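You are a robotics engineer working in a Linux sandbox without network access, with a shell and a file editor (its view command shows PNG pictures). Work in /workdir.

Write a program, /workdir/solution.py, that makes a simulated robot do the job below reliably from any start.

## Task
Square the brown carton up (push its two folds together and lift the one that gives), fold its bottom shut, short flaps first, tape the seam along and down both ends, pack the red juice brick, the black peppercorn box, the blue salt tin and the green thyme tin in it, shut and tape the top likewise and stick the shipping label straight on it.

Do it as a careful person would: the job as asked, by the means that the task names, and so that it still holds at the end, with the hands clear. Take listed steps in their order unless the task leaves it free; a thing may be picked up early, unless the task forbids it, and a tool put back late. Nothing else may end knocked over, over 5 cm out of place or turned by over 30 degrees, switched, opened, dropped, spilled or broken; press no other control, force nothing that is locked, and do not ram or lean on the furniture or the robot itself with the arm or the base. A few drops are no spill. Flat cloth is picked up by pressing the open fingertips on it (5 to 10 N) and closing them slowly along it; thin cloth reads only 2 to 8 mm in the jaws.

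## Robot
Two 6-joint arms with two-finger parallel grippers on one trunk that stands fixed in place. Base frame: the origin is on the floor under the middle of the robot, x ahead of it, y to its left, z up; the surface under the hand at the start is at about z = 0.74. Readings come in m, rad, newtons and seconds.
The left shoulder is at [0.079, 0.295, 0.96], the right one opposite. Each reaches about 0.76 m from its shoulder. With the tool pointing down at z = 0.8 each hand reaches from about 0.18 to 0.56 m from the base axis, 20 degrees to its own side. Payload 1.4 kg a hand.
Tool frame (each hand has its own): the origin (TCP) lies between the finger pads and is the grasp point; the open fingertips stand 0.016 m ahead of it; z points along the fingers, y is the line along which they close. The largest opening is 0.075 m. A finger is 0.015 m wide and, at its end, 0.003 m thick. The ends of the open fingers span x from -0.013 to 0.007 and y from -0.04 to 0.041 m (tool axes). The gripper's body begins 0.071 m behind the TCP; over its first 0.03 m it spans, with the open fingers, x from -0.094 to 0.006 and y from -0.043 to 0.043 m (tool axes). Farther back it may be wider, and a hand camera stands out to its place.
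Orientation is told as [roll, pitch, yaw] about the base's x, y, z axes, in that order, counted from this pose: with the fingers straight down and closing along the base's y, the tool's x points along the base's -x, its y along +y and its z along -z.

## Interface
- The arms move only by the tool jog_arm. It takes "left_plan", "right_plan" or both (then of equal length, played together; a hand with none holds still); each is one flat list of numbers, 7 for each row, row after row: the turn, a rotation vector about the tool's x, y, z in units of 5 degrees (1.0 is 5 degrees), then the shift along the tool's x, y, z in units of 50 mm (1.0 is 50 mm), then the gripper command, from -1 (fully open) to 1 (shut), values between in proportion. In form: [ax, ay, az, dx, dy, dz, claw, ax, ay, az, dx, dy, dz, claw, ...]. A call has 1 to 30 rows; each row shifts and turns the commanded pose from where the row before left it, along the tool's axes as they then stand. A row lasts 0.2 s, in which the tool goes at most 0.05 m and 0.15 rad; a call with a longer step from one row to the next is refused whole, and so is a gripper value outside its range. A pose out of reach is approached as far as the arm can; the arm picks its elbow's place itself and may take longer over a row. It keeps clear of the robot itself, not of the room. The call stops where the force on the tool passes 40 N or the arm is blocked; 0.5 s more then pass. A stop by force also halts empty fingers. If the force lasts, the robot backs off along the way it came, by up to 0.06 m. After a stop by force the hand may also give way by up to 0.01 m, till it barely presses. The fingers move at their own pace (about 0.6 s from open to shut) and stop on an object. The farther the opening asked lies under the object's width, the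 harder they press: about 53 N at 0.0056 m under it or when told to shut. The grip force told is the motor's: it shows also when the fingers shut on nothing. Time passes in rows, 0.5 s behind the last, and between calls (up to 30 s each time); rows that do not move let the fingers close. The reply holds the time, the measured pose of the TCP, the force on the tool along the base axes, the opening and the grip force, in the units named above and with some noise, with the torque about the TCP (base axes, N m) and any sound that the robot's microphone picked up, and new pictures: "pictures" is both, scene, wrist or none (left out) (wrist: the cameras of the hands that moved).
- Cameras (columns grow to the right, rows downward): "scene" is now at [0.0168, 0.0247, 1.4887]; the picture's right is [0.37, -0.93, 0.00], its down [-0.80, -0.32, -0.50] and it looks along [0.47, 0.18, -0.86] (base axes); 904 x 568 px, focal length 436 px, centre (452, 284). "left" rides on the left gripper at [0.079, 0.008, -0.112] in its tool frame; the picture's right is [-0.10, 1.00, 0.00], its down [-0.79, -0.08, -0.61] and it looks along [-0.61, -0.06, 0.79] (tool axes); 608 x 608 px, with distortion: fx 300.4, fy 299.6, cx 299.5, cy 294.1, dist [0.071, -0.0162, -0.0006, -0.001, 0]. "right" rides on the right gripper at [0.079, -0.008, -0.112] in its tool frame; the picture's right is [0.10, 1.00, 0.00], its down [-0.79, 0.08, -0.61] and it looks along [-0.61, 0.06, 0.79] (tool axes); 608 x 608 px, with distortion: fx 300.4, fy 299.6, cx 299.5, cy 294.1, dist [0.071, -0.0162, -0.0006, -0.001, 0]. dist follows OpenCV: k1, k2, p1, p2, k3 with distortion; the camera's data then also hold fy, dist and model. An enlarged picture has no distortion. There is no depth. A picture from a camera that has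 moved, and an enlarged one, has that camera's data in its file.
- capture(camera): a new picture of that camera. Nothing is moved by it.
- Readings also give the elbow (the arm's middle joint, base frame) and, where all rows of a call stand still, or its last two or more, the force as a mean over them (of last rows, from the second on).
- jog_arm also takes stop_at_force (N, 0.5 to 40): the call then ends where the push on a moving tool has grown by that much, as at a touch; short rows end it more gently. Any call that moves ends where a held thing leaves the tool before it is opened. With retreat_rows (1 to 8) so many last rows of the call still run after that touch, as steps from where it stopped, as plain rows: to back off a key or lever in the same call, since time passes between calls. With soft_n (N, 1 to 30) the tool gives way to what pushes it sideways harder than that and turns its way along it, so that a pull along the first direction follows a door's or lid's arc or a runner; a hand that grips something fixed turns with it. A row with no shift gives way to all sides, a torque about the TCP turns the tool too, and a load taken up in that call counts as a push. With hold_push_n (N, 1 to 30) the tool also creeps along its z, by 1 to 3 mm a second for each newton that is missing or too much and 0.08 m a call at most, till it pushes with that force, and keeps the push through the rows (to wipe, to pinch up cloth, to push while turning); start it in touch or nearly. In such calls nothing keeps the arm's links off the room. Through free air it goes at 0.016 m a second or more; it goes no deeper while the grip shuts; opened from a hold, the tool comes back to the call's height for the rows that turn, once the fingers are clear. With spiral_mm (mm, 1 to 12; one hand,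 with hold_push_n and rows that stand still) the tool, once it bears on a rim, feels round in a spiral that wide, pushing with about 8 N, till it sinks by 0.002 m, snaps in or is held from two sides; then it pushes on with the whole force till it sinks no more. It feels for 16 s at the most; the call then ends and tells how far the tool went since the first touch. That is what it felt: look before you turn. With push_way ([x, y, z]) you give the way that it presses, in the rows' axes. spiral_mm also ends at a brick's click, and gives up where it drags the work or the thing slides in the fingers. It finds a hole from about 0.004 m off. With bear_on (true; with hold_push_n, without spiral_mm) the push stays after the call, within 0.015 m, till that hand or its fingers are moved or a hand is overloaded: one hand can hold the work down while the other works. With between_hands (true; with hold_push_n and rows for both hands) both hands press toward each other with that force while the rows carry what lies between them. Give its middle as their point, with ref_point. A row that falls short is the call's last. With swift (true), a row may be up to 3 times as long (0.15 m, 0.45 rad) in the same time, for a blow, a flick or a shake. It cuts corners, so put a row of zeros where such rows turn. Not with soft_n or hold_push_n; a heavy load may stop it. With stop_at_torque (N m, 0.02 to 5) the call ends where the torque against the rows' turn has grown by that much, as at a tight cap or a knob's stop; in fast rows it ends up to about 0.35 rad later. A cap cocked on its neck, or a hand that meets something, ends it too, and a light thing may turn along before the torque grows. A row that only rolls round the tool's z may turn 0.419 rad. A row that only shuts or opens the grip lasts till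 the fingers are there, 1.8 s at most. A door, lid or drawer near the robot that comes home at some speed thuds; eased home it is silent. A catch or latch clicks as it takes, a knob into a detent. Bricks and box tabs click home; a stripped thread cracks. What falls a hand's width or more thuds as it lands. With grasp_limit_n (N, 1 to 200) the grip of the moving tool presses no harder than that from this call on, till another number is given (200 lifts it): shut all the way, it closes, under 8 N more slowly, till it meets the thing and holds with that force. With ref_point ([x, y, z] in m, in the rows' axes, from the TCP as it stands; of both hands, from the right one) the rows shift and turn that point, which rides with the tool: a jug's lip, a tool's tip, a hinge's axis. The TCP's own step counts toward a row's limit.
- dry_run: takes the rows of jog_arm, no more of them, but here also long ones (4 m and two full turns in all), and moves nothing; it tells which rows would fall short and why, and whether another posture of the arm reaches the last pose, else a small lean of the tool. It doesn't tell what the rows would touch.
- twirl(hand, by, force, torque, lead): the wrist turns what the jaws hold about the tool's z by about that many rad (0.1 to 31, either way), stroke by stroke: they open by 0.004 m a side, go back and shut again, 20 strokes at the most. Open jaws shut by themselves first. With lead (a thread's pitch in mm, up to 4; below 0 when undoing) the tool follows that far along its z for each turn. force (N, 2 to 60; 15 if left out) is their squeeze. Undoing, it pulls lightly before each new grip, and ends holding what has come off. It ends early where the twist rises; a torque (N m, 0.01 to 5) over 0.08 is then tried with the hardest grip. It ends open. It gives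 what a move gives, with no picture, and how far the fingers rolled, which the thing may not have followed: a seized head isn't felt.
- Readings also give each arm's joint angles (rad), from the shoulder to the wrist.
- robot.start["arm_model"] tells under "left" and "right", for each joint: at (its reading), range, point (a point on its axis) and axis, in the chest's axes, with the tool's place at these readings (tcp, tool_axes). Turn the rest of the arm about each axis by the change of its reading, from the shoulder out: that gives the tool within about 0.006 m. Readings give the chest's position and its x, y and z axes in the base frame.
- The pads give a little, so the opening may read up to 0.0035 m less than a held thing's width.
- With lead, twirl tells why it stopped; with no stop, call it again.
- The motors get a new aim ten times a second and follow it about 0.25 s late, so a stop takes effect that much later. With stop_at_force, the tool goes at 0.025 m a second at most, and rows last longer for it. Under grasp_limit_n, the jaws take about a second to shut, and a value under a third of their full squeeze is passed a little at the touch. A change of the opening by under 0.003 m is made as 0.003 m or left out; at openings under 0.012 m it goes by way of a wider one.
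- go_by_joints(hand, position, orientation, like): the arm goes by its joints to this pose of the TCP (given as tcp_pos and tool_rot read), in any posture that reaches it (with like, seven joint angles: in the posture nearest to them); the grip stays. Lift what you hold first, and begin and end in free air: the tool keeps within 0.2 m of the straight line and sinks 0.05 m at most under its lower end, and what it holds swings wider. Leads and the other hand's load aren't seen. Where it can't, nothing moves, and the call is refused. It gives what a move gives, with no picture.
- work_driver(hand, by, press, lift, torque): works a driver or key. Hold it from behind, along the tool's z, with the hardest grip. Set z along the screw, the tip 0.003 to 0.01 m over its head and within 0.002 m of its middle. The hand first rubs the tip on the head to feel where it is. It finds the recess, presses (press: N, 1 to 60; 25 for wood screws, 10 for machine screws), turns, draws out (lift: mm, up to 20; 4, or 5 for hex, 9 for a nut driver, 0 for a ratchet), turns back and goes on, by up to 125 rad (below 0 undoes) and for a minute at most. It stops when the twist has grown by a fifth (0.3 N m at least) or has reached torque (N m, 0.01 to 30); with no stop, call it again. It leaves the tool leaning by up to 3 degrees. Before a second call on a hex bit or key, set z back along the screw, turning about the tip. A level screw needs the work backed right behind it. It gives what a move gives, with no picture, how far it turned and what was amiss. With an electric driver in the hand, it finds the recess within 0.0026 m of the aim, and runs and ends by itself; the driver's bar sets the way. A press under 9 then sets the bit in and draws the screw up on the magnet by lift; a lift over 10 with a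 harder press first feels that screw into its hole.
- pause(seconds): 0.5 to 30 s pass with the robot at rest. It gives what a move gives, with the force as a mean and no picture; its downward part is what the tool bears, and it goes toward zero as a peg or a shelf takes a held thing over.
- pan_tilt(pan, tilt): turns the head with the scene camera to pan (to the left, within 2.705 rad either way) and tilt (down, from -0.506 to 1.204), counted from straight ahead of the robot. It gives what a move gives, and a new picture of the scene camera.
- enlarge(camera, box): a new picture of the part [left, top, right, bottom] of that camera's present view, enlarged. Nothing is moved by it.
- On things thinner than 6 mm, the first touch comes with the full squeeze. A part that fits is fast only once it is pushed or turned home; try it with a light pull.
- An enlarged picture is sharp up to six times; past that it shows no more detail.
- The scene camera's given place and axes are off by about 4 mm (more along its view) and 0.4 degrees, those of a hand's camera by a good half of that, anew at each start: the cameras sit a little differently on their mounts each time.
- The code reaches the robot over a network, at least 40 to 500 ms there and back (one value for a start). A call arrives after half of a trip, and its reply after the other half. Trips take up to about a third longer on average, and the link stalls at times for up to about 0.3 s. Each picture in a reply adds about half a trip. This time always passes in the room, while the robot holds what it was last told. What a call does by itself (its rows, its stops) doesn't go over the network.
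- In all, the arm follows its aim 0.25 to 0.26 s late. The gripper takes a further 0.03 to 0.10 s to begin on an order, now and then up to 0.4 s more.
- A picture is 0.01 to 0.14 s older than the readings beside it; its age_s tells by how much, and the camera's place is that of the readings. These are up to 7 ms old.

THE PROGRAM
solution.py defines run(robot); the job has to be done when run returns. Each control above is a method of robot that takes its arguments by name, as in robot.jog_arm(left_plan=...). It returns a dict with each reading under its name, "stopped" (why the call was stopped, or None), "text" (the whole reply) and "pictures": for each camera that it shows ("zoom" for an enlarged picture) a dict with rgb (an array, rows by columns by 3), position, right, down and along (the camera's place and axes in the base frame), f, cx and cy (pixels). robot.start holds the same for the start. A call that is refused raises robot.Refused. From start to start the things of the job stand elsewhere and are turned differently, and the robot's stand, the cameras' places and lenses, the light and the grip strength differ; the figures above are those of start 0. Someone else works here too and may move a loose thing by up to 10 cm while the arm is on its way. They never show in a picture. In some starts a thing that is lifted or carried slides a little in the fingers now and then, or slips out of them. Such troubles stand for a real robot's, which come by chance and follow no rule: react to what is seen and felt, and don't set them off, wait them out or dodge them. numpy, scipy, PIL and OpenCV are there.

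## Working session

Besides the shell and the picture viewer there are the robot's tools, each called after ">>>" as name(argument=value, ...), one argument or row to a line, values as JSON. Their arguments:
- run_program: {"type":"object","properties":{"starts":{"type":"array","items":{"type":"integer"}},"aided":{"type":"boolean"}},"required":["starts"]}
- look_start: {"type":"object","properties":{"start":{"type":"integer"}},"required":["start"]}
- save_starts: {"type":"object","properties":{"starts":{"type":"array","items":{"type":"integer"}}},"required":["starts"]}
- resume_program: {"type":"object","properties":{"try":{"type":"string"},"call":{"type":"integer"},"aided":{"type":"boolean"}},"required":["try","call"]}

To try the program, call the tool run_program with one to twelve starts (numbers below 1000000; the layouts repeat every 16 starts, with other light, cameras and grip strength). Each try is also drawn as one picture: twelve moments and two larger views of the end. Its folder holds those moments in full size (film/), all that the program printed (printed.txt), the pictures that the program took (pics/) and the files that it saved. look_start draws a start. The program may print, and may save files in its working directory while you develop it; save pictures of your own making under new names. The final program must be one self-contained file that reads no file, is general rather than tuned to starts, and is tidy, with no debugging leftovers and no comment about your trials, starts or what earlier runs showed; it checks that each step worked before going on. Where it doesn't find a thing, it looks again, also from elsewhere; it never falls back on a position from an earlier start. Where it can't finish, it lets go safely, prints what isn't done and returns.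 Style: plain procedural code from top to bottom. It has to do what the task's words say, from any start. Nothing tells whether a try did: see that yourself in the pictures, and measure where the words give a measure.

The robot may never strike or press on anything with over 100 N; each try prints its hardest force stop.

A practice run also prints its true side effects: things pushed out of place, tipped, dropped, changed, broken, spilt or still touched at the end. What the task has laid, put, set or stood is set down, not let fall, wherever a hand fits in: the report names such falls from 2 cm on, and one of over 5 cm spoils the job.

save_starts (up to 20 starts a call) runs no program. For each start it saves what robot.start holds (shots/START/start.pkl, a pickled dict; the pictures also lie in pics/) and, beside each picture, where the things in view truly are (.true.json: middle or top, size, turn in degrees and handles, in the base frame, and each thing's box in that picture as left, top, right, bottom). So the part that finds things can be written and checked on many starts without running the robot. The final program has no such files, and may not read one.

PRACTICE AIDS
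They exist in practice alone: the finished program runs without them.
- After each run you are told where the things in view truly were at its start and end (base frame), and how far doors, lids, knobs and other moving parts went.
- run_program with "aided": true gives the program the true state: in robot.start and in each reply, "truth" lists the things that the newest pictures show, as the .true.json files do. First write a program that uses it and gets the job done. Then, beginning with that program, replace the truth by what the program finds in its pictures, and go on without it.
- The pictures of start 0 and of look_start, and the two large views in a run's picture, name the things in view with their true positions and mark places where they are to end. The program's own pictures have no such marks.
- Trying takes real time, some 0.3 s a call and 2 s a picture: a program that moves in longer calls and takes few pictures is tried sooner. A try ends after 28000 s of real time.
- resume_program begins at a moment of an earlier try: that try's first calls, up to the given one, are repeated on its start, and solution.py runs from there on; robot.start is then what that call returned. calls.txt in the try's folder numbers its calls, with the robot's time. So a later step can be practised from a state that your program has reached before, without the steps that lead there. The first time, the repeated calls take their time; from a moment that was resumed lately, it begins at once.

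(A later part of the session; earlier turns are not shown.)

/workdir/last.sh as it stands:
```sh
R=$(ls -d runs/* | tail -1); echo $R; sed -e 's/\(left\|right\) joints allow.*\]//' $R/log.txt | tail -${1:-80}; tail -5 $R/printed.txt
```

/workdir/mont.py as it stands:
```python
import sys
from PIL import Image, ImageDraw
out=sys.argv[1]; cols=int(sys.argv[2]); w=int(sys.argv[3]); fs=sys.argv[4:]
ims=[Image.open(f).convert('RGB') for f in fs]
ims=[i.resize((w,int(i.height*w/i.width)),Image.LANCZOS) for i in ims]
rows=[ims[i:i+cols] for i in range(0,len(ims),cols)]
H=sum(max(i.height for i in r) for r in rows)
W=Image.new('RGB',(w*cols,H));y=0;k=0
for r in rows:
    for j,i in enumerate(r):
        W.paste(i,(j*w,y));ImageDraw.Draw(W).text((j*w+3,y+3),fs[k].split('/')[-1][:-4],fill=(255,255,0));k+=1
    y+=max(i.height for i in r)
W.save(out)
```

```bash
cd /workdir; bash last.sh | grep -v '^#'; bash last.sh | grep stopped; R=$(ls -d runs/* | tail -1); python3 mont.py v/a.png 3 560 $(ls $R/pics/*.png | tail -6)
```

```text
runs/010_start6
   T edge ([0.506, 0.099, 0.745], -91.0, 2) bbf:0.3 btf:0.0 bw:178.0 fbf:-0.0 ftf:-0.0 lbf:0.0 lw:2.0 rbf:0.0
   T 10 ([0.506, 0.099, 0.745], -91.0, 2) bbf:0.3 btf:0.0 bw:178.0 fbf:-0.0 ftf:-0.0 lbf:0.0 lw:2.0 rbf:0.0
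[-0.124  -0.1181  0.0101] [-1.266  -0.0869  2.3096]
   T 25 ([0.506, 0.099, 0.745], -91.0, 2) bbf:0.3 btf:0.0 bw:178.0 fbf:-0.0 ftf:-0.0 lbf:0.0 lw:2.0 rbf:0.0
[-0.1166 -0.1191  0.0288] [-1.2963  0.0255  2.0029]
   T 45 ([0.506, 0.099, 0.745], -91.0, 2) bbf:0.3 btf:0.0 bw:178.0 fbf:-0.0 ftf:-0.0 lbf:0.0 lw:2.0 rbf:0.0
[-0.1029 -0.1175  0.0475] [-1.8616 -0.1576  1.9308]
   T 65 ([0.506, 0.099, 0.745], -91.0, 2) bbf:0.3 btf:0.0 bw:178.0 fbf:-0.0 ftf:-0.0 lbf:0.0 lw:2.0 rbf:0.0
[-0.0837 -0.1184  0.0619] [-1.4912 -0.2174  1.4144]
   T  ([0.506, 0.099, 0.745], -91.0, 2) bbf:0.3 btf:0.0 bw:178.0 fbf:-0.0 ftf:-0.0 lbf:0.0 lw:2.0 rbf:0.0
   T down ([0.506, 0.099, 0.745], -91.0, 2) bbf:0.3 btf:0.0 bw:178.0 fbf:-0.0 ftf:-0.0 lbf:0.0 lw:2.0 rbf:0.0
   T pressed ([0.506, 0.099, 0.745], -91.0, 2) bbf:0.4 btf:0.0 bw:178.0 fbf:-0.0 ftf:-0.0 lbf:0.0 lw:2.0 rbf:-0.0
   T B ([0.506, 0.1, 0.742], -91.0, 0) bbf:0.5 btf:0.0 bw:178.0 fbf:0.0 ftf:0.0 lbf:0.0 lw:2.0 rbf:-0.1
   T 5 ([0.506, 0.1, 0.742], -91.0, 0) bbf:0.5 btf:0.0 bw:178.0 fbf:0.3 ftf:0.0 lbf:0.0 lw:2.0 rbf:-0.1
[-0.0279 -0.2512  0.0078] [-0.6267  2.7192  2.54  ]
   T 10 ([0.506, 0.1, 0.742], -91.0, 0) bbf:0.6 btf:0.0 bw:178.0 fbf:0.4 ftf:0.0 lbf:-0.0 lw:2.0 rbf:-0.1
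[-0.0289 -0.2511  0.0084] [-1.0212  1.1734  6.3188]
   T 20 ([0.507, 0.104, 0.75], -90.0, 4) bbf:1.9 btf:0.0 bw:178.0 fbf:2.4 ftf:-0.0 lbf:-1.9 lw:2.0 rbf:-1.4
[-0.0268 -0.2484  0.0219] [-1.549   0.8064  9.3229]
   T 30 ([0.505, 0.105, 0.742], -90.0, 0) bbf:0.2 btf:0.1 bw:178.0 fbf:1.2 ftf:0.3 lbf:-1.3 lw:2.0 rbf:0.3
[-0.0345 -0.221   0.0644] [ 0.037  -0.4589  3.2253]
   T 45 ([0.505, 0.105, 0.742], -90.0, 0) bbf:0.3 btf:0.1 bw:178.0 fbf:1.2 ftf:0.3 lbf:-1.3 lw:2.0 rbf:0.1
[-0.0325 -0.1987  0.094 ] [ 0.0112 -1.2319  2.2453]
   T  ([0.505, 0.105, 0.742], -90.0, 0) bbf:0.3 btf:0.1 bw:178.0 fbf:1.2 ftf:0.3 lbf:-1.3 lw:2.0 rbf:0.1
   T released ([0.505, 0.105, 0.742], -90.0, 0) bbf:0.5 btf:0.1 bw:178.0 fbf:1.2 ftf:0.3 lbf:-1.3 lw:2.0 rbf:-0.1
   T later ([0.505, 0.105, 0.742], -90.0, 0) bbf:0.5 btf:0.1 bw:178.0 fbf:1.2 ftf:0.3 lbf:-1.3 lw:2.0 rbf:-0.1
```

View /workdir/v/a.png

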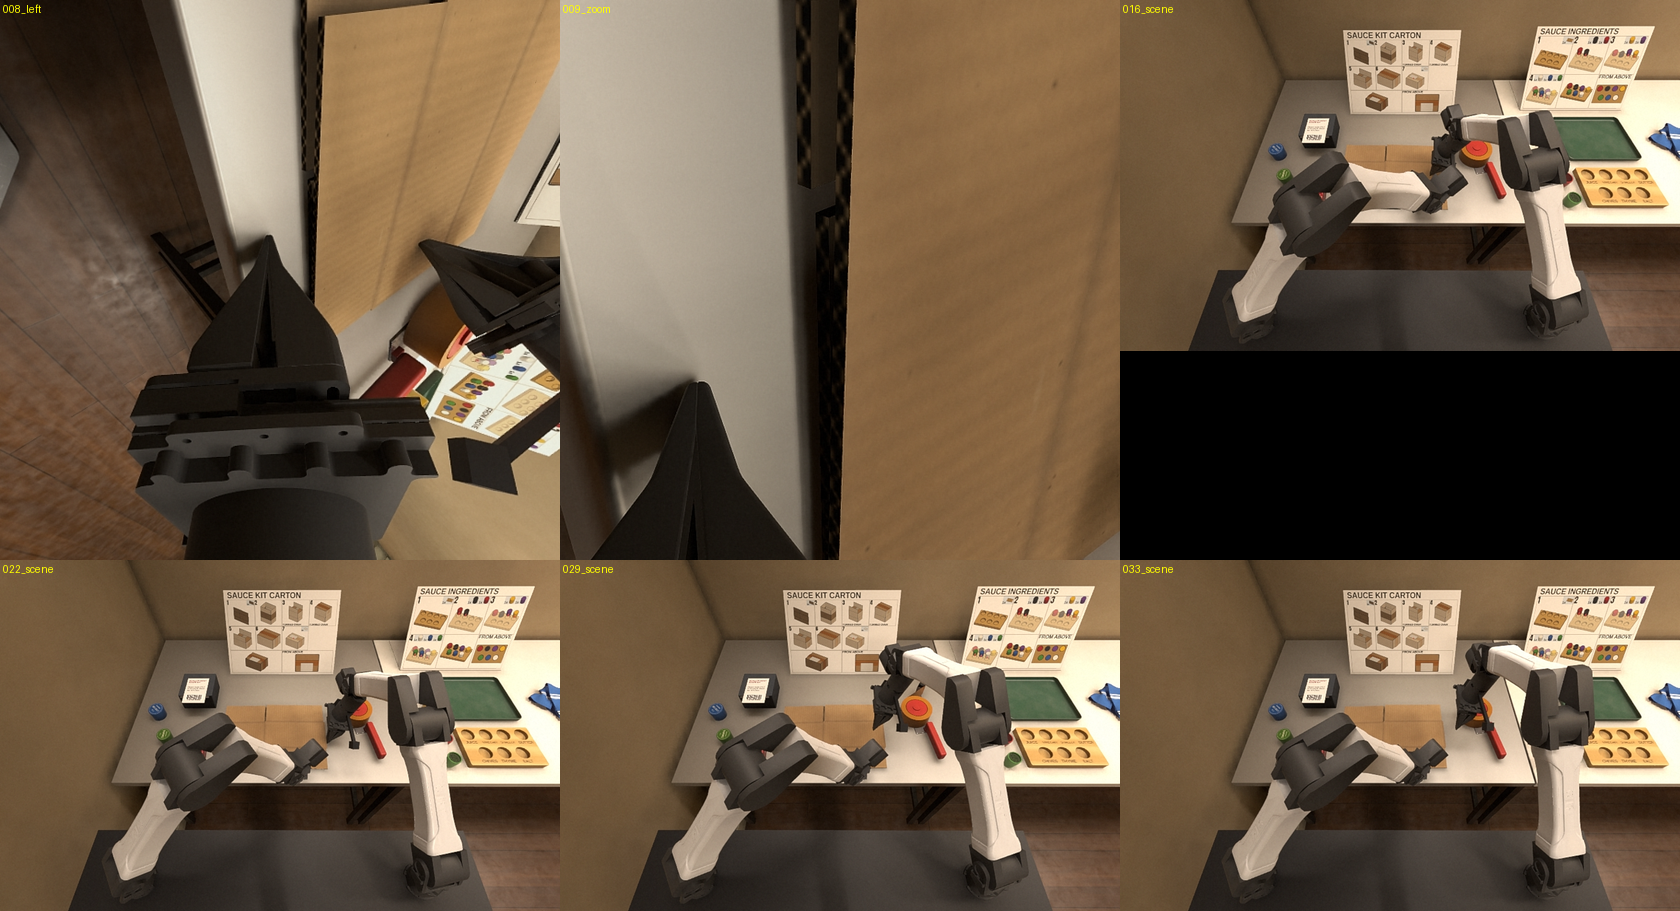

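```bash
cd /workdir; ls; cat lib0.py
```

```text
dv.py
kin.py
last.sh
lib0.py
mont.py
pics
runs
shots
solution.py
start0
tab.py
v
x1.py
x2.py
x3.py
import numpy as np, pickle, cv2
from scipy.spatial.transform import Rotation as Rot
np.set_printoptions(suppress=True, precision=4, linewidth=200)
HANDS = ('left', 'right')
TABLE = 0.74
UP = np.array([0., 0., 1.])
DOWN_AXES = np.diag([-1., 1., -1.])
S = {}
def V(*a): return np.array(a, float)
def unit(v): return np.asarray(v, float) / np.linalg.norm(v)
def expm(w): return cv2.Rodrigues(np.asarray(w, float))[0]
def logm(R): return Rot.from_matrix(R).as_rotvec()
def rz(a): return expm([0, 0, a])
def ry(a): return expm([0, a, 0])
def rx(a): return expm([a, 0, 0])
def rotm(rpy): return Rot.from_euler('xyz', rpy).as_matrix() @ DOWN_AXES
def rpy_of(R): return Rot.from_matrix(R @ DOWN_AXES).as_euler('xyz')
def wrap(a): return (a + np.pi) % (2 * np.pi) - np.pi
def axes(z, x):
    z = unit(z); x = unit(np.asarray(x, float) - np.dot(x, z) * z)
    return np.column_stack([x, np.cross(z, x), z])
D = np.pi / 180
BASE = {'left': V(0.06, 0.3, 0.96), 'right': V(0.06, -0.3, 0.96)}
UPPER, FORE, FORE_BEND, LINK5 = 0.264, np.hypot(0.245, 0.06), np.arctan2(0.06, 0.245), 0.074
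WRIST = V(-0.044, 0, -0.1663)
LOW = V(-2.58, -1.535, 0.035, -1.535, -1.535, -2.059)
HIGH = V(2.58, 2.059, 3.054, 1.535, 1.535, 2.059)
def ik(hand, p, R):
    """joint angles (turn to the left, shoulder, elbow, wrist pitch, wrist swing, roll) and margin"""
    w = p + R @ WRIST - BASE[hand]
    q1 = np.arctan2(w[1], w[0])
    L = rz(-q1) @ R
    z = L[:, 2]
    swing = np.arcsin(np.clip(z[1], -1, 1))
    dip = np.arctan2(-z[2], z[0])
    r = np.hypot(w[0], w[1]) - 0.02 - LINK5 * np.cos(dip)
    h = w[2] + LINK5 * np.sin(dip)
    d = np.hypot(r, h)
    c = (d * d - UPPER ** 2 - FORE ** 2) / (2 * UPPER * FORE)
    bend = np.arccos(np.clip(c, -1, 1))
    q2 = np.arctan2(r, h) - np.arctan2(FORE * np.sin(bend), UPPER + FORE * np.cos(bend))
    q3 = bend + FORE_BEND
    q4 = wrap(dip + np.pi / 2 - q2 - q3)
    x0 = V(-np.sin(dip), 0, -np.cos(dip))
    roll = np.arctan2(np.dot(np.cross(x0, L[:, 0]), z), np.dot(x0, L[:, 0]))
    q = V(q1, q2, q3, q4, swing, roll)
    return q, min((q - LOW).min(), (HIGH - q).min(), (UPPER + FORE - d) * 10)
def fk(hand, q, pts=False):
    A = rz(q[0]); b = BASE[hand]
    s = b + A @ V(0.02, 0, 0)
    e = s + A @ V(np.sin(q[1]), 0, np.cos(q[1])) * UPPER
    a = q[1] + q[2] - FORE_BEND
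    f = e + A @ V(np.sin(a), 0, np.cos(a)) * FORE
    dip = q[1] + q[2] + q[3] - np.pi / 2
    d = V(np.cos(dip), 0, -np.sin(dip))
    w = f + A @ d * LINK5
    R = A @ axes(d * np.cos(q[4]) + V(0, np.sin(q[4]), 0), V(-np.sin(dip), 0, -np.cos(dip))) @ rz(q[5])
    if pts: return s, e, f, w
    return w - R @ WRIST, R
LOG = []
def P(*a):
    if not LOG: LOG.append(open('log.txt', 'w'))
    print(*a, file=LOG[0], flush=True)
def pose(hand):
    r = S['last']
    return np.array(r[hand + '_tcp_pos']), rotm(r[hand + '_tool_rot'])
def force(hand): return np.array(S['last'][hand + '_ft_force'])
def opening(hand): return S['last'][hand + '_opening']
def begin(robot):
    S['robot'] = robot; S['last'] = robot.start; S['n'] = 0
    S['cmd'] = {h: pose(h) for h in HANDS}
    S['grip'] = {h: 1 - 2 * min(opening(h), 0.075) / 0.075 if robot.start[h + '_finger_force'] < 1 else 1 for h in HANDS}
def call(name, **kw):
    r = getattr(S['robot'], name)(**kw)
    S['n'] += 1
    if 'left_tcp_pos' in r: S['last'] = r
    return r
def claw(width): return float(np.clip(1 - 2 * width / 0.075, -1, 1))
def between(a, b, t):
    return a[0] + (b[0] - a[0]) * t, a[1] @ expm(logm(a[1].T @ b[1]) * t)
def steps(a, b, speed, turn):
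    return max(1, int(np.ceil(max(np.linalg.norm(b[0] - a[0]) / (speed * 0.2), np.linalg.norm(logm(a[1].T @ b[1])) / (turn * 0.2)) - 1e-6)))
def move(left=None, right=None, speed=0.2, turn=0.7, grip=None, hold=0, **kw):
    """left/right: lists of poses of equal length"""
    ways = {h: w for h, w in (('left', left), ('right', right)) if w is not None}
    S['grip'].update(grip or {})
    track = {h: [S['cmd'][h]] for h in ways}
    for i in range(len(next(iter(ways.values())))):
        n = max(steps(track[h][-1], ways[h][i], speed, turn) for h in ways)
        for h in ways:
            a = track[h][-1]
            track[h] += [between(a, ways[h][i], (k + 1) / n) for k in range(n)]
    for h in ways: track[h] += [track[h][-1]] * hold
    total = len(track[h]) - 1
    for i in range(0, total, 30):
        j = min(total, i + 30); plans = {}
        for h in ways:
            rows = []
            for a, b in zip(track[h][i:j], track[h][i + 1:j + 1]):
                rows += list(logm(a[1].T @ b[1]) / (5 * D)) + list(a[1].T @ (b[0] - a[0]) / 0.05) + [S['grip'][h]]
            plans[h + '_plan'] = [float(x) for x in rows]
        k2 = dict(kw)
        if j < total: k2.pop('pictures', None)
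        r = call('jog_arm', **plans, **k2)
        for h in ways: S['cmd'][h] = track[h][j]
        extra = [l for l in r['text'].split('\n') if not l.startswith(('t:', 'left_', 'right_', 'chest', 'head', 'stops so far'))]
        P('#%d t=%.1f' % (S['n'], r['t']), ' | '.join('%s p=%s e=%s er=%s F=%s o=%.4f' % (h[0], pose(h)[0], np.round((pose(h)[0] - S['cmd'][h][0]) * 1000, 1), np.round(logm(pose(h)[1] @ S['cmd'][h][1].T) / D, 1), force(h), opening(h)) for h in ways), *extra)
        if r['stopped']:
            for h in ways: S['cmd'][h] = pose(h)
            return r
    return r
def go(hand, p, R, **kw):
    return move(**{hand: [(np.array(p, float), R)]}, **kw)
def joint_way(hand, p, R, start=None):
    a = ik(hand, *(start or S['cmd'][hand]))[0]; b, m = ik(hand, np.array(p, float), R)
    if m < 0: P('UNREACHABLE', hand, p, b, m)
    n = int(np.ceil(np.abs(b - a).max() / 0.08)) + 1
    return [fk(hand, a + (b - a) * (k + 1) / n) for k in range(n)]
def swing(hand, p, R, **kw):
    return move(**{hand: joint_way(hand, p, R)}, speed=0.24, turn=0.74, **kw)
def grip(hand, width, **kw):
    return move(**{hand: [S['cmd'][hand]]}, grip={hand: claw(width)}, **kw)
CAM = {'left': V(0.079, 0.008, -0.112), 'right': V(0.079, -0.008, -0.112)}
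def project(pic, X):
    X = np.asarray(X, float) - pic['position']
    z = X @ pic['along']; x = X @ pic['right'] / z; y = X @ pic['down'] / z
    if 'dist' in pic:
        k1, k2, p1, p2, k3 = pic['dist']; r2 = x * x + y * y; g = 1 + k1 * r2 + k2 * r2 * r2
        x, y = x * g + 2 * p1 * x * y + p2 * (r2 + 2 * x * x), y * g + p1 * (r2 + 2 * y * y) + 2 * p2 * x * y
    return np.stack([pic['cx'] + pic['f'] * x, pic['cy'] + pic.get('fy', pic['f']) * y], -1)
def truth(r=None):
    return {t['name'].replace('brown carton ', ''): t for t in (r or S['last']).get('truth', [])}
def show(tag='', r=None):
    T = truth(r)
    c = T.get('brown carton')
    P('   T', tag, (c['centre'], c['yaw'], c['tilt']) if c else None, ' '.join('%s:%.1f' % (''.join(w[0] for w in n.split()), t['now']) for n, t in sorted(T.items()) if 'now' in t))
STIFF = V(80, 80, 80, 10, 10, 10)
def jacobian(hand, q, point):
    """6x6: motion of a point (tool frame) and turn of the tool per joint"""
    p, R = fk(hand, q); J = np.zeros((6, 6))
    for i in range(6):
        p2, R2 = fk(hand, q + 1e-4 * np.eye(6)[i])
        J[:, i] = np.r_[p2 + R2 @ point - p - R @ point, logm(R2 @ R.T)] / 1e-4
    return J
def pressing(hand, p, R, F, point=V(0, 0, 0.016), M=V(0, 0, 0)):
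    q = ik(hand, p, R)[0]
    return fk(hand, q + jacobian(hand, q, point).T @ np.r_[F, M] / STIFF)
def felt(hand, point=V(0, 0, 0.016)):
    q = ik(hand, *pose(hand))[0]; dq = ik(hand, *S['cmd'][hand])[0] - q
    J = jacobian(hand, q, point)[:3].T / STIFF[:, None]
    return np.linalg.lstsq(J, dq, rcond=None)[0]
def tip(p,R,y=0.0): return (np.array(p,float)-R@V(0,y,0.016),R)
def tip_of(hand): p,R=pose(hand); return p+R@V(0,0,0.016)
def snap(tag=''):
    r=call('capture',camera='scene');show(tag,r);return r
```

```bash
cd /workdir; cat x2.py; cat dv.py; cat last.sh; cat tab.py; cat mont.py; ls runs; ls runs/010*
```

```text
def run(robot):
    begin(robot)
    call('pan_tilt',pan=0,tilt=1.0)
    S['grip']['left']=1;S['grip']['right']=1
    T=truth()['brown carton'];c=V(*T['centre'][:2],0.74);A=rz((T['yaw']+90)*D)
    W=lambda x,y,z:c+A@V(x,y,z)
    RR=A@rx(25*D)@ry(-10*D)@DOWN_AXES
    RL=A@axes(V(np.sin(35*D),0,-np.cos(35*D)),V(0,1,0))
    swing('right',*tip(W(0,-0.2,0.06),RR))
    move(right=[tip(W(0,-0.2,0.012),RR),pressing('right',*tip(W(0,-0.2,0.012),RR),V(0,0,-8))],speed=0.06)
    yl=-0.12
    swing('left',*tip(W(-0.15,yl,0.06),RL))
    move(left=[tip(W(-0.15,yl,-0.008),RL)],speed=0.06)
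    r=call('capture',camera='left');u=project(r['pictures']['left'],W(-0.128,-0.105,0.005));call('enlarge',camera='left',box=[int(u[0]-100),int(u[1]-100),int(u[0]+100),int(u[1]+100)])
    move(left=[pressing('left',*tip(W(-0.128,yl,-0.002),RL),A@V(3,0,0))],speed=0.04);show('edge')
    for a in (10,25,45,65):
        move(left=[pressing('left',*tip(W(-0.053-0.066*np.cos(a*D),yl,0.008+0.066*np.sin(a*D)),RL),V(0,0,0.5))],speed=0.05);show(a);P(A.T@(tip_of('left')-c),felt('left'))
    snap()
    move(left=[tip(W(-0.10,-0.09,0.02),RL)],speed=0.05);show('down')
    move(left=[tip(W(-0.088,-0.085,0.004),RL),pressing('left',*tip(W(-0.088,-0.085,0.004),RL),V(0,0,-8))],speed=0.05);show('pressed')
    RR=A@rx(20*D)@DOWN_AXES
    move(right=[tip(W(-0.03,-0.2,0.04),RR),tip(W(-0.03,-0.275,0.04),RR),tip(W(-0.03,-0.275,-0.006),RR)],speed=0.08)
    move(right=[pressing('right',*tip(W(-0.03,-0.257,0.0),RR),A@V(0,5,0))],speed=0.04);snap('B')
    for a in (5,10,20,30,45):
        move(right=[pressing('right',*tip(W(-0.03,-0.105-0.152*np.cos(a*D),0.152*np.sin(a*D)-0.003),RR),A@V(0,5*np.cos(a*D),-5*np.sin(a*D)+1.5))],speed=0.05);show(a);P(A.T@(tip_of('right')-c),felt('right'))
    snap()
    move(right=[tip(W(-0.03,-0.275,0.10),RR)],speed=0.05);show('released')
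    call('pause',seconds=5);snap('later')
import json
exec(open('/workdir/lib0.py').read())
def load(f):
    p=json.load(open(f[:-4]+'.json'))
    p={k:(np.array(v) if isinstance(v,list) else v) for k,v in p.items()}
    p['rgb']=cv2.imread(f)[:,:,::-1].copy(); return p
def ray(pic,uv):
    uv=np.asarray(uv,float)
    x=(uv[...,0]-pic['cx'])/pic['f'];y=(uv[...,1]-pic['cy'])/pic.get('fy',pic['f'])
    if 'dist' in pic:
        xy=cv2.undistortPoints(np.stack([x,y],-1).reshape(-1,1,2),np.eye(3),np.array(pic['dist'],float)).reshape(uv.shape);x,y=xy[...,0],xy[...,1]
    return pic['along']+x[...,None]*pic['right']+y[...,None]*pic['down']
def onplane(pic,uv,z):
    d=ray(pic,uv);return pic['position']+d*((z-pic['position'][2])/d[...,2])[...,None]
def rect(pic,o,ex,ey,w,h,res,grid=0.02):
    a,b=np.meshgrid((np.arange(w)-w/2)*res,-(np.arange(h)-h/2)*res)
    u=project(pic,o+a[...,None]*ex+b[...,None]*ey).astype(np.float32)
    im=cv2.remap(pic['rgb'],u[...,0],u[...,1],cv2.INTER_CUBIC)
    if grid:
        ov=im.copy()
        for k in range(-30,31):
            c=(0,255,255) if k else (255,255,0)
            cv2.line(ov,(int(w/2+k*grid/res),0),(int(w/2+k*grid/res),h),c,1);cv2.line(ov,(0,int(h/2+k*grid/res)),(w,int(h/2+k*grid/res)),c,1)
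        im=cv2.addWeighted(im,.75,ov,.25,0)
    return im
def save(f,im): cv2.imwrite(f,np.ascontiguousarray(im[:,:,::-1]))
R=$(ls -d runs/* | tail -1); echo $R; sed -e 's/\(left\|right\) joints allow.*\]//' $R/log.txt | tail -${1:-80}; tail -5 $R/printed.txt
import json,pickle,sys,numpy as np
for s in map(int,sys.argv[1:]):
    T={}
    for c in ['scene','left','right']:
        for t in json.load(open(f'shots/{s}/pics/000_{c}.true.json'))['things']:
            T[t['name']]=t
    d=pickle.load(open(f'shots/{s}/start.pkl','rb'))
    print('==',s,'chest',d['chest position'],d['head pan, tilt'],'L',d['left_tcp_pos'],'R',d['right_tcp_pos'],'f',d['pictures']['scene']['f'])
    for n,t in T.items():
        if 'size' in t: print('   %-22s'%n,t.get('centre',t.get('top')),t['size'],t['yaw'],t.get('tilt'))
import sys
from PIL import Image, ImageDraw
out=sys.argv[1]; cols=int(sys.argv[2]); w=int(sys.argv[3]); fs=sys.argv[4:]
ims=[Image.open(f).convert('RGB') for f in fs]
ims=[i.resize((w,int(i.height*w/i.width)),Image.LANCZOS) for i in ims]
rows=[ims[i:i+cols] for i in range(0,len(ims),cols)]
H=sum(max(i.height for i in r) for r in rows)
W=Image.new('RGB',(w*cols,H));y=0;k=0
for r in rows:
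    for j,i in enumerate(r):
        W.paste(i,(j*w,y));ImageDraw.Draw(W).text((j*w+3,y+3),fs[k].split('/')[-1][:-4],fill=(255,255,0));k+=1
    y+=max(i.height for i in r)
W.save(out)
002_start5
003_start5
004_start5
005_start5
006_start7
007_start0
007_start1
007_start10
007_start11
007_start2
007_start3
007_start4
007_start5
007_start6
007_start7
007_start8
007_start9
008_start11
009_start1
010_start6
calls.txt
film
film.png
log.txt
pics
printed.txt
solution.py
```

View /workdir/start0/pics/000_scene.png

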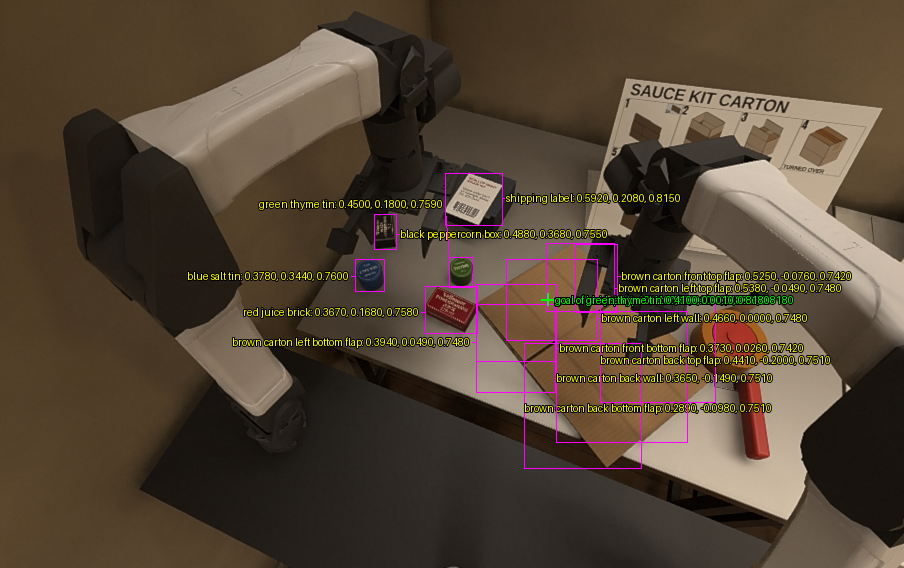

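View /workdir/runs/010_start6/film.png

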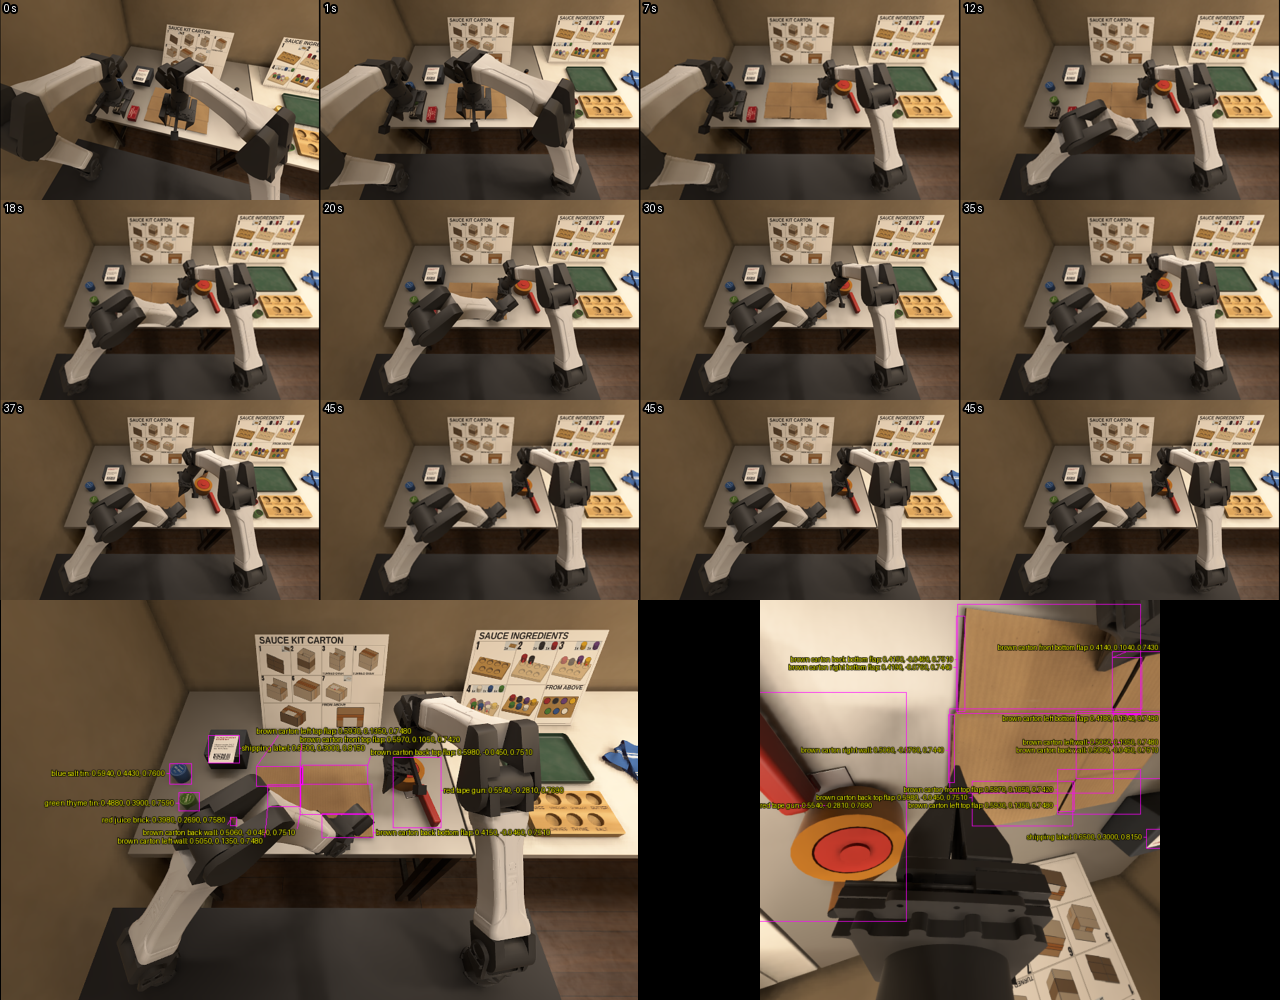

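```bash
cd /workdir; cat runs/010_start6/log.txt; cat shots/6/pics/000_scene.true.json | head -c 5000
```

```text
#2 t=4.5 r p=[ 0.5026 -0.1061  0.822 ] e=[0.4 0.6 7.7] er=[-0.3 -0.5 -0.2] F=[-8.9 -2.8  1.5] o=0.0000 right joints allow a turn about the tool's z of: [1.745, -2.443]
#3 t=6.9 r p=[ 0.5014 -0.1084  0.7675] e=[19.3 13.8 32.2] er=[ 3.8 -4.3 -0.2] F=[2.4 0.5 9.5] o=0.0000 right joints allow a turn about the tool's z of: [1.745, -2.443]
#4 t=10.4 l p=[ 0.3433 -0.0192  0.814 ] e=[-2.5  0.8  0.9] er=[-0.3  0.6  0.4] F=[-2.6  7.8  1.1] o=0.0000 left joints allow a turn about the tool's z of: [1.396, -2.618]
#5 t=12.3 l p=[ 0.3465 -0.0234  0.75  ] e=[ 0.7 -3.4  4.9] er=[-0.7  0.3  0.3] F=[-2.   2.7  3.9] o=0.0000 left joints allow a turn about the tool's z of: [1.396, -2.793]
#8 t=14.7 l p=[ 0.3705 -0.0215  0.7568] e=[-9.9  0.6 -2.5] er=[ 0.5  1.4 -0.4] F=[-4.   1.5 -0.9] o=0.0000 left joints allow a turn about the tool's z of: [1.396, -2.793]
   T edge ([0.506, 0.099, 0.745], -91.0, 2) bbf:0.3 btf:0.0 bw:178.0 fbf:-0.0 ftf:-0.0 lbf:0.0 lw:2.0 rbf:0.0
#9 t=15.8 l p=[ 0.3719 -0.0182  0.7633] e=[ -7.2   2.5 -11.3] er=[ 0.7  0.8 -0.1] F=[-1.9  0.  -4. ] o=0.0000 left joints allow a turn about the tool's z of: [1.396, -2.793]
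   T 10 ([0.506, 0.099, 0.745], -91.0, 2) bbf:0.3 btf:0.0 bw:178.0 fbf:-0.0 ftf:-0.0 lbf:0.0 lw:2.0 rbf:0.0
[-0.124  -0.1181  0.0101] [-1.266  -0.0869  2.3096]
#10 t=16.9 l p=[ 0.3792 -0.0192  0.7819] e=[-5.1  1.5 -9.2] er=[0.4 0.5 0.1] F=[-3.7  3.6 -0.6] o=0.0000 left joints allow a turn about the tool's z of: [1.396, -2.793]
   T 25 ([0.506, 0.099, 0.745], -91.0, 2) bbf:0.3 btf:0.0 bw:178.0 fbf:-0.0 ftf:-0.0 lbf:0.0 lw:2.0 rbf:0.0
[-0.1166 -0.1191  0.0288] [-1.2963  0.0255  2.0029]
#11 t=18.2 l p=[ 0.3929 -0.0177  0.8006] e=[-4.6  3.  -9.4] er=[0.7 0.2 0.2] F=[-0.9  0.2 -1.8] o=0.0000 left joints allow a turn about the tool's z of: [1.396, -2.793]
   T 45 ([0.506, 0.099, 0.745], -91.0, 2) bbf:0.3 btf:0.0 bw:178.0 fbf:-0.0 ftf:-0.0 lbf:0.0 lw:2.0 rbf:0.0
[-0.1029 -0.1175  0.0475] [-1.8616 -0.1576  1.9308]
#12 t=19.6 l p=[ 0.412  -0.0186  0.8149] e=[-4.3  2.1 -8.4] er=[0.6 0.1 0.3] F=[-0.9  0.3 -2.6] o=0.0000 left joints allow a turn about the tool's z of: [1.222, -2.793]
   T 65 ([0.506, 0.099, 0.745], -91.0, 2) bbf:0.3 btf:0.0 bw:178.0 fbf:-0.0 ftf:-0.0 lbf:0.0 lw:2.0 rbf:0.0
[-0.0837 -0.1184  0.0619] [-1.4912 -0.2174  1.4144]
   T  ([0.506, 0.099, 0.745], -91.0, 2) bbf:0.3 btf:0.0 bw:178.0 fbf:-0.0 ftf:-0.0 lbf:0.0 lw:2.0 rbf:0.0
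#14 t=22.0 l p=[0.3945 0.009  0.7742] e=[-1.3 -1.   1.1] er=[ 0.4 -0.2  0.2] F=[ 2.7 -5.8 -1.7] o=0.0000 left joints allow a turn about the tool's z of: [1.222, -2.793]
   T down ([0.506, 0.099, 0.745], -91.0, 2) bbf:0.3 btf:0.0 bw:178.0 fbf:-0.0 ftf:-0.0 lbf:0.0 lw:2.0 rbf:0.0
#15 t=24.4 l p=[0.4043 0.0148 0.759 ] e=[ 21.7 -13.7  33.7] er=[-1.7 -6.8  0.5] F=[-3.8  2.9 10.6] o=0.0000 left joints allow a turn about the tool's z of: [1.222, -2.967]
   T pressed ([0.506, 0.099, 0.745], -91.0, 2) bbf:0.4 btf:0.0 bw:178.0 fbf:-0.0 ftf:-0.0 lbf:0.0 lw:2.0 rbf:-0.0
#16 t=27.5 r p=[ 0.4796 -0.1785  0.7578] e=[4.6 2.  8.8] er=[-0.2 -1.  -0.3] F=[-2.7 -0.4  5.5] o=0.0000 right joints allow a turn about the tool's z of: [1.92, -2.269]
#17 t=29.6 r p=[ 0.4765 -0.1575  0.7606] e=[  1.6 -20.1  -1.8] er=[-2.8 -0.4 -0.6] F=[-11.   -6.    2.4] o=0.0000 right joints allow a turn about the tool's z of: [1.92, -2.269]
   T B ([0.506, 0.1, 0.742], -91.0, 0) bbf:0.5 btf:0.0 bw:178.0 fbf:0.0 ftf:0.0 lbf:0.0 lw:2.0 rbf:-0.1
#19 t=31.0 r p=[ 0.477  -0.1572  0.7626] e=[  1.2 -21.6 -13.5] er=[-3.5 -0.3 -0.4] F=[ 8.  -3.3 -5. ] o=0.0000 right joints allow a turn about the tool's z of: [1.92, -2.269]
   T 5 ([0.506, 0.1, 0.742], -91.0, 0) bbf:0.5 btf:0.0 bw:178.0 fbf:0.3 ftf:0.0 lbf:0.0 lw:2.0 rbf:-0.1
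[-0.0279 -0.2512  0.0078] [-0.6267  2.7192  2.54  ]
#20 t=32.2 r p=[ 0.476  -0.157   0.7633] e=[  0.7 -22.3 -24.4] er=[-3.5 -0.2 -0.3] F=[-3.8 -5.1 -5.3] o=0.0000 right joints allow a turn about the tool's z of: [1.92, -2.269]
   T 10 ([0.506, 0.1, 0.742], -91.0, 0) bbf:0.6 btf:0.0 bw:178.0 fbf:0.4 ftf:0.0 lbf:-0.0 lw:2.0 rbf:-0.1
[-0.0289 -0.2511  0.0084] [-1.0212  1.1734  6.3188]
#21 t=33.6 r p=[ 0.4781 -0.1539  0.7769] e=[  3.6 -23.9 -33.3] er=[-4.4 -0.5 -0.4] F=[-0.8 -5.5 -6.9] o=0.0000 right joints allow a turn about the tool's z of: [1.745, -2.269]
   T 20 ([0.507, 0.104, 0.75], -90.0, 4) bbf:1.9 btf:0.0 bw:178.0 fbf:2.4 ftf:-0.0 lbf:-1.9 lw:2.0 rbf:-1.4
[-0.0268 -0.2484  0.0219] [-1.549   0.8064  9.3229]
#22 t=34.9 r p=[ 0.4708 -0.1272  0.8191] e=[ -3.3  -5.6 -11.8] er=[-1.   0.8  0.2] F=[-2.5 -1.5 -2. ] o=0.0000 right joints allow a turn about the tool's z of: [1.745, -2.269]
   T 30 ([0.505, 0.105, 0.742], -90.0, 0) bbf:0.2 btf:0.1 bw:178.0 fbf:1.2 ftf:0.3 lbf:-1.3 lw:2.0 rbf:0.3
[-0.0345 -0.221   0.0644] [ 0.037  -0.4589  3.2253]
#23 t=36.4 r p=[ 0.4728 -0.1049  0.8487] e=[-1.  -2.3 -8.7] er=[0.3 0.6 0.2] F=[-1.  -1.  -2.4] o=0.0000 right joints allow a turn about the tool's z of: [1.745, -2.443]
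   T 45 ([0.505, 0.105, 0.742], -90.0, 0) bbf:0.3 btf:0.1 bw:178.0 fbf:1.2 ftf:0.3 lbf:-1.3 lw:2.0 rbf:0.1
[-0.0325 -0.1987  0.094 ] [ 0.0112 -1.2319  2.2453]
   T  ([0.505, 0.105, 0.742], -90.0, 0) bbf:0.3 btf:0.1 bw:178.0 fbf:1.2 ftf:0.3 lbf:-1.3 lw:2.0 rbf:0.1
#25 t=39.1 r p=[ 0.4746 -0.1771  0.8496] e=[-0.4  3.4 -5.4] er=[ 0.1  0.7 -0. ] F=[ 2.  -0.2 -0.2] o=0.0000 right joints allow a turn about the tool's z of: [1.92, -2.269]
   T released ([0.505, 0.105, 0.742], -90.0, 0) bbf:0.5 btf:0.1 bw:178.0 fbf:1.2 ftf:0.3 lbf:-1.3 lw:2.0 rbf:-0.1
   T later ([0.505, 0.105, 0.742], -90.0, 0) bbf:0.5 btf:0.1 bw:178.0 fbf:1.2 ftf:0.3 lbf:-1.3 lw:2.0 rbf:-0.1
{"time_s": 0.0, "things": [{"name": "brown carton", "centre": [0.505, 0.1, 0.742], "size": [0.21, 0.106, 0.004], "yaw": -90.0, "tilt": 0, "foot_top_z": [0.74, 0.743]}, {"name": "red juice brick", "centre": [0.398, 0.269, 0.758], "size": [0.085, 0.048, 0.036], "yaw": 2.0, "tilt": 0, "foot_top_z": [0.74, 0.776], "box": [359, 299, 396, 346]}, {"name": "brown carton inside", "top": [0.458, 0.1, 0.818], "size": [0.198, 0.138], "yaw": -90.0}, {"name": "black peppercorn box", "centre": [0.41, 0.37, 0.755], "size": [0.068, 0.044, 0.03], "yaw": 0.0, "tilt": 0, "foot_top_z": [0.74, 0.77], "box": [317, 292, 349, 327]}, {"name": "blue salt tin", "centre": [0.594, 0.443, 0.76], "size": [0.052, 0.052, 0.04], "yaw": -133.0, "tilt": 0, "foot_top_z": [0.74, 0.78], "box": [329, 223, 350, 244]}, {"name": "green thyme tin", "centre": [0.488, 0.39, 0.759], "size": [0.046, 0.046, 0.038], "yaw": -179.0, "tilt": 0, "foot_top_z": [0.74, 0.778], "box": [343, 281, 352, 289]}, {"name": "shipping label", "centre": [0.65, 0.3, 0.815], "size": [0.076, 0.114, 0.0], "yaw": -90.0, "tilt": 0, "foot_top_z": [0.814, 0.816], "box": [376, 194, 423, 235]}, {"name":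 "brown carton back bottom flap", "centre": [0.414, -0.05, 0.751], "handles": [[0.384, -0.084, 0.751]], "moves": "turns", "axis": [0.0, -1.0, 0.0], "pivot": [0.452, -0.05, 0.751], "now": 0.0, "shut_open": [90.0, 0.0], "box": [479, 332, 588, 382]}, {"name": "brown carton front bottom flap", "centre": [0.414, 0.1, 0.742], "handles": [[0.384, 0.134, 0.742]], "moves": "turns", "axis": [0.0, 1.0, 0.0], "pivot": [0.452, 0.1, 0.742], "now": 0.0, "shut_open": [90.0, 0.0], "box": [407, 331, 507, 366]}, {"name": "brown carton left bottom flap", "centre": [0.418, 0.13, 0.748], "handles": [[0.388, 0.106, 0.749]], "moves": "turns", "axis": [0.0, -1.0, 0.03], "pivot": [0.456, 0.13, 0.748], "now": 0.0, "shut_open": [90.0, 0.0], "box": [407, 309, 483, 355]}, {"name": "brown carton right bottom flap", "centre": [0.418, -0.08, 0.744], "handles": [[0.388, -0.056, 0.744]], "moves": "turns", "axis": [0.0, 1.0, -0.03], "pivot": [0.456, -0.08, 0.744], "now": -0.0, "shut_open": [90.0, 0.0]}, {"name": "brown carton back wall", "centre": [0.505, -0.05, 0.751], "moves": "turns", "axis": [-1.0, 0.0, 0.0], "pivot": [0.505, -0.155, 0.749], "now": 178.0, "shut_open": [90.0, 0.0], "box": [535, 292, 593, 347]}, {"name": "brown carton left wall", "centre": [0.505, 0.13, 0.748], "moves": "turns", "axis": [-1.0, 0.0, 0.0], "pivot": [0.505, 0.055, 0.749], "now": 2.0, "shut_open": [90.0, 0.0], "box": [416, 272, 462, 315]}, {"name": "brown carton back top flap", "centre": [0.596, -0.05, 0.751], "handles": [[0.626, -0.05, 0.751]], "moves": "turns", "axis": [0.0, 1.0, 0.0], "pivot": [0.558, -0.05, 0.751], "now": 0.0, "shut_open": [90.0, 0.0], "box": [535, 270, 585, 301]}, {"name": "brown carton left top flap", "centre": [0.592, 0.13, 0.748], "handles": [[0.622, 0.13, 0.748]], "moves": "turns", "axis": [0.0, 1.0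, -0.03], "pivot": [0.554, 0.13, 0.748], "now": 0.0, "shut_open": [90.0, 0.0], "box": [431, 248, 484, 278]}, {"name": "brown carton front top flap", "centre": [0.596, 0.1, 0.742], "handles": [[0.626, 0.1, 0.742]], "moves": "turns", "axis": [0.0, -1.0, 0.0], "pivot": [0.558, 0.1, 0.742], "now": 0.0, "shut_open": [90.0, 0.0]}]}
```

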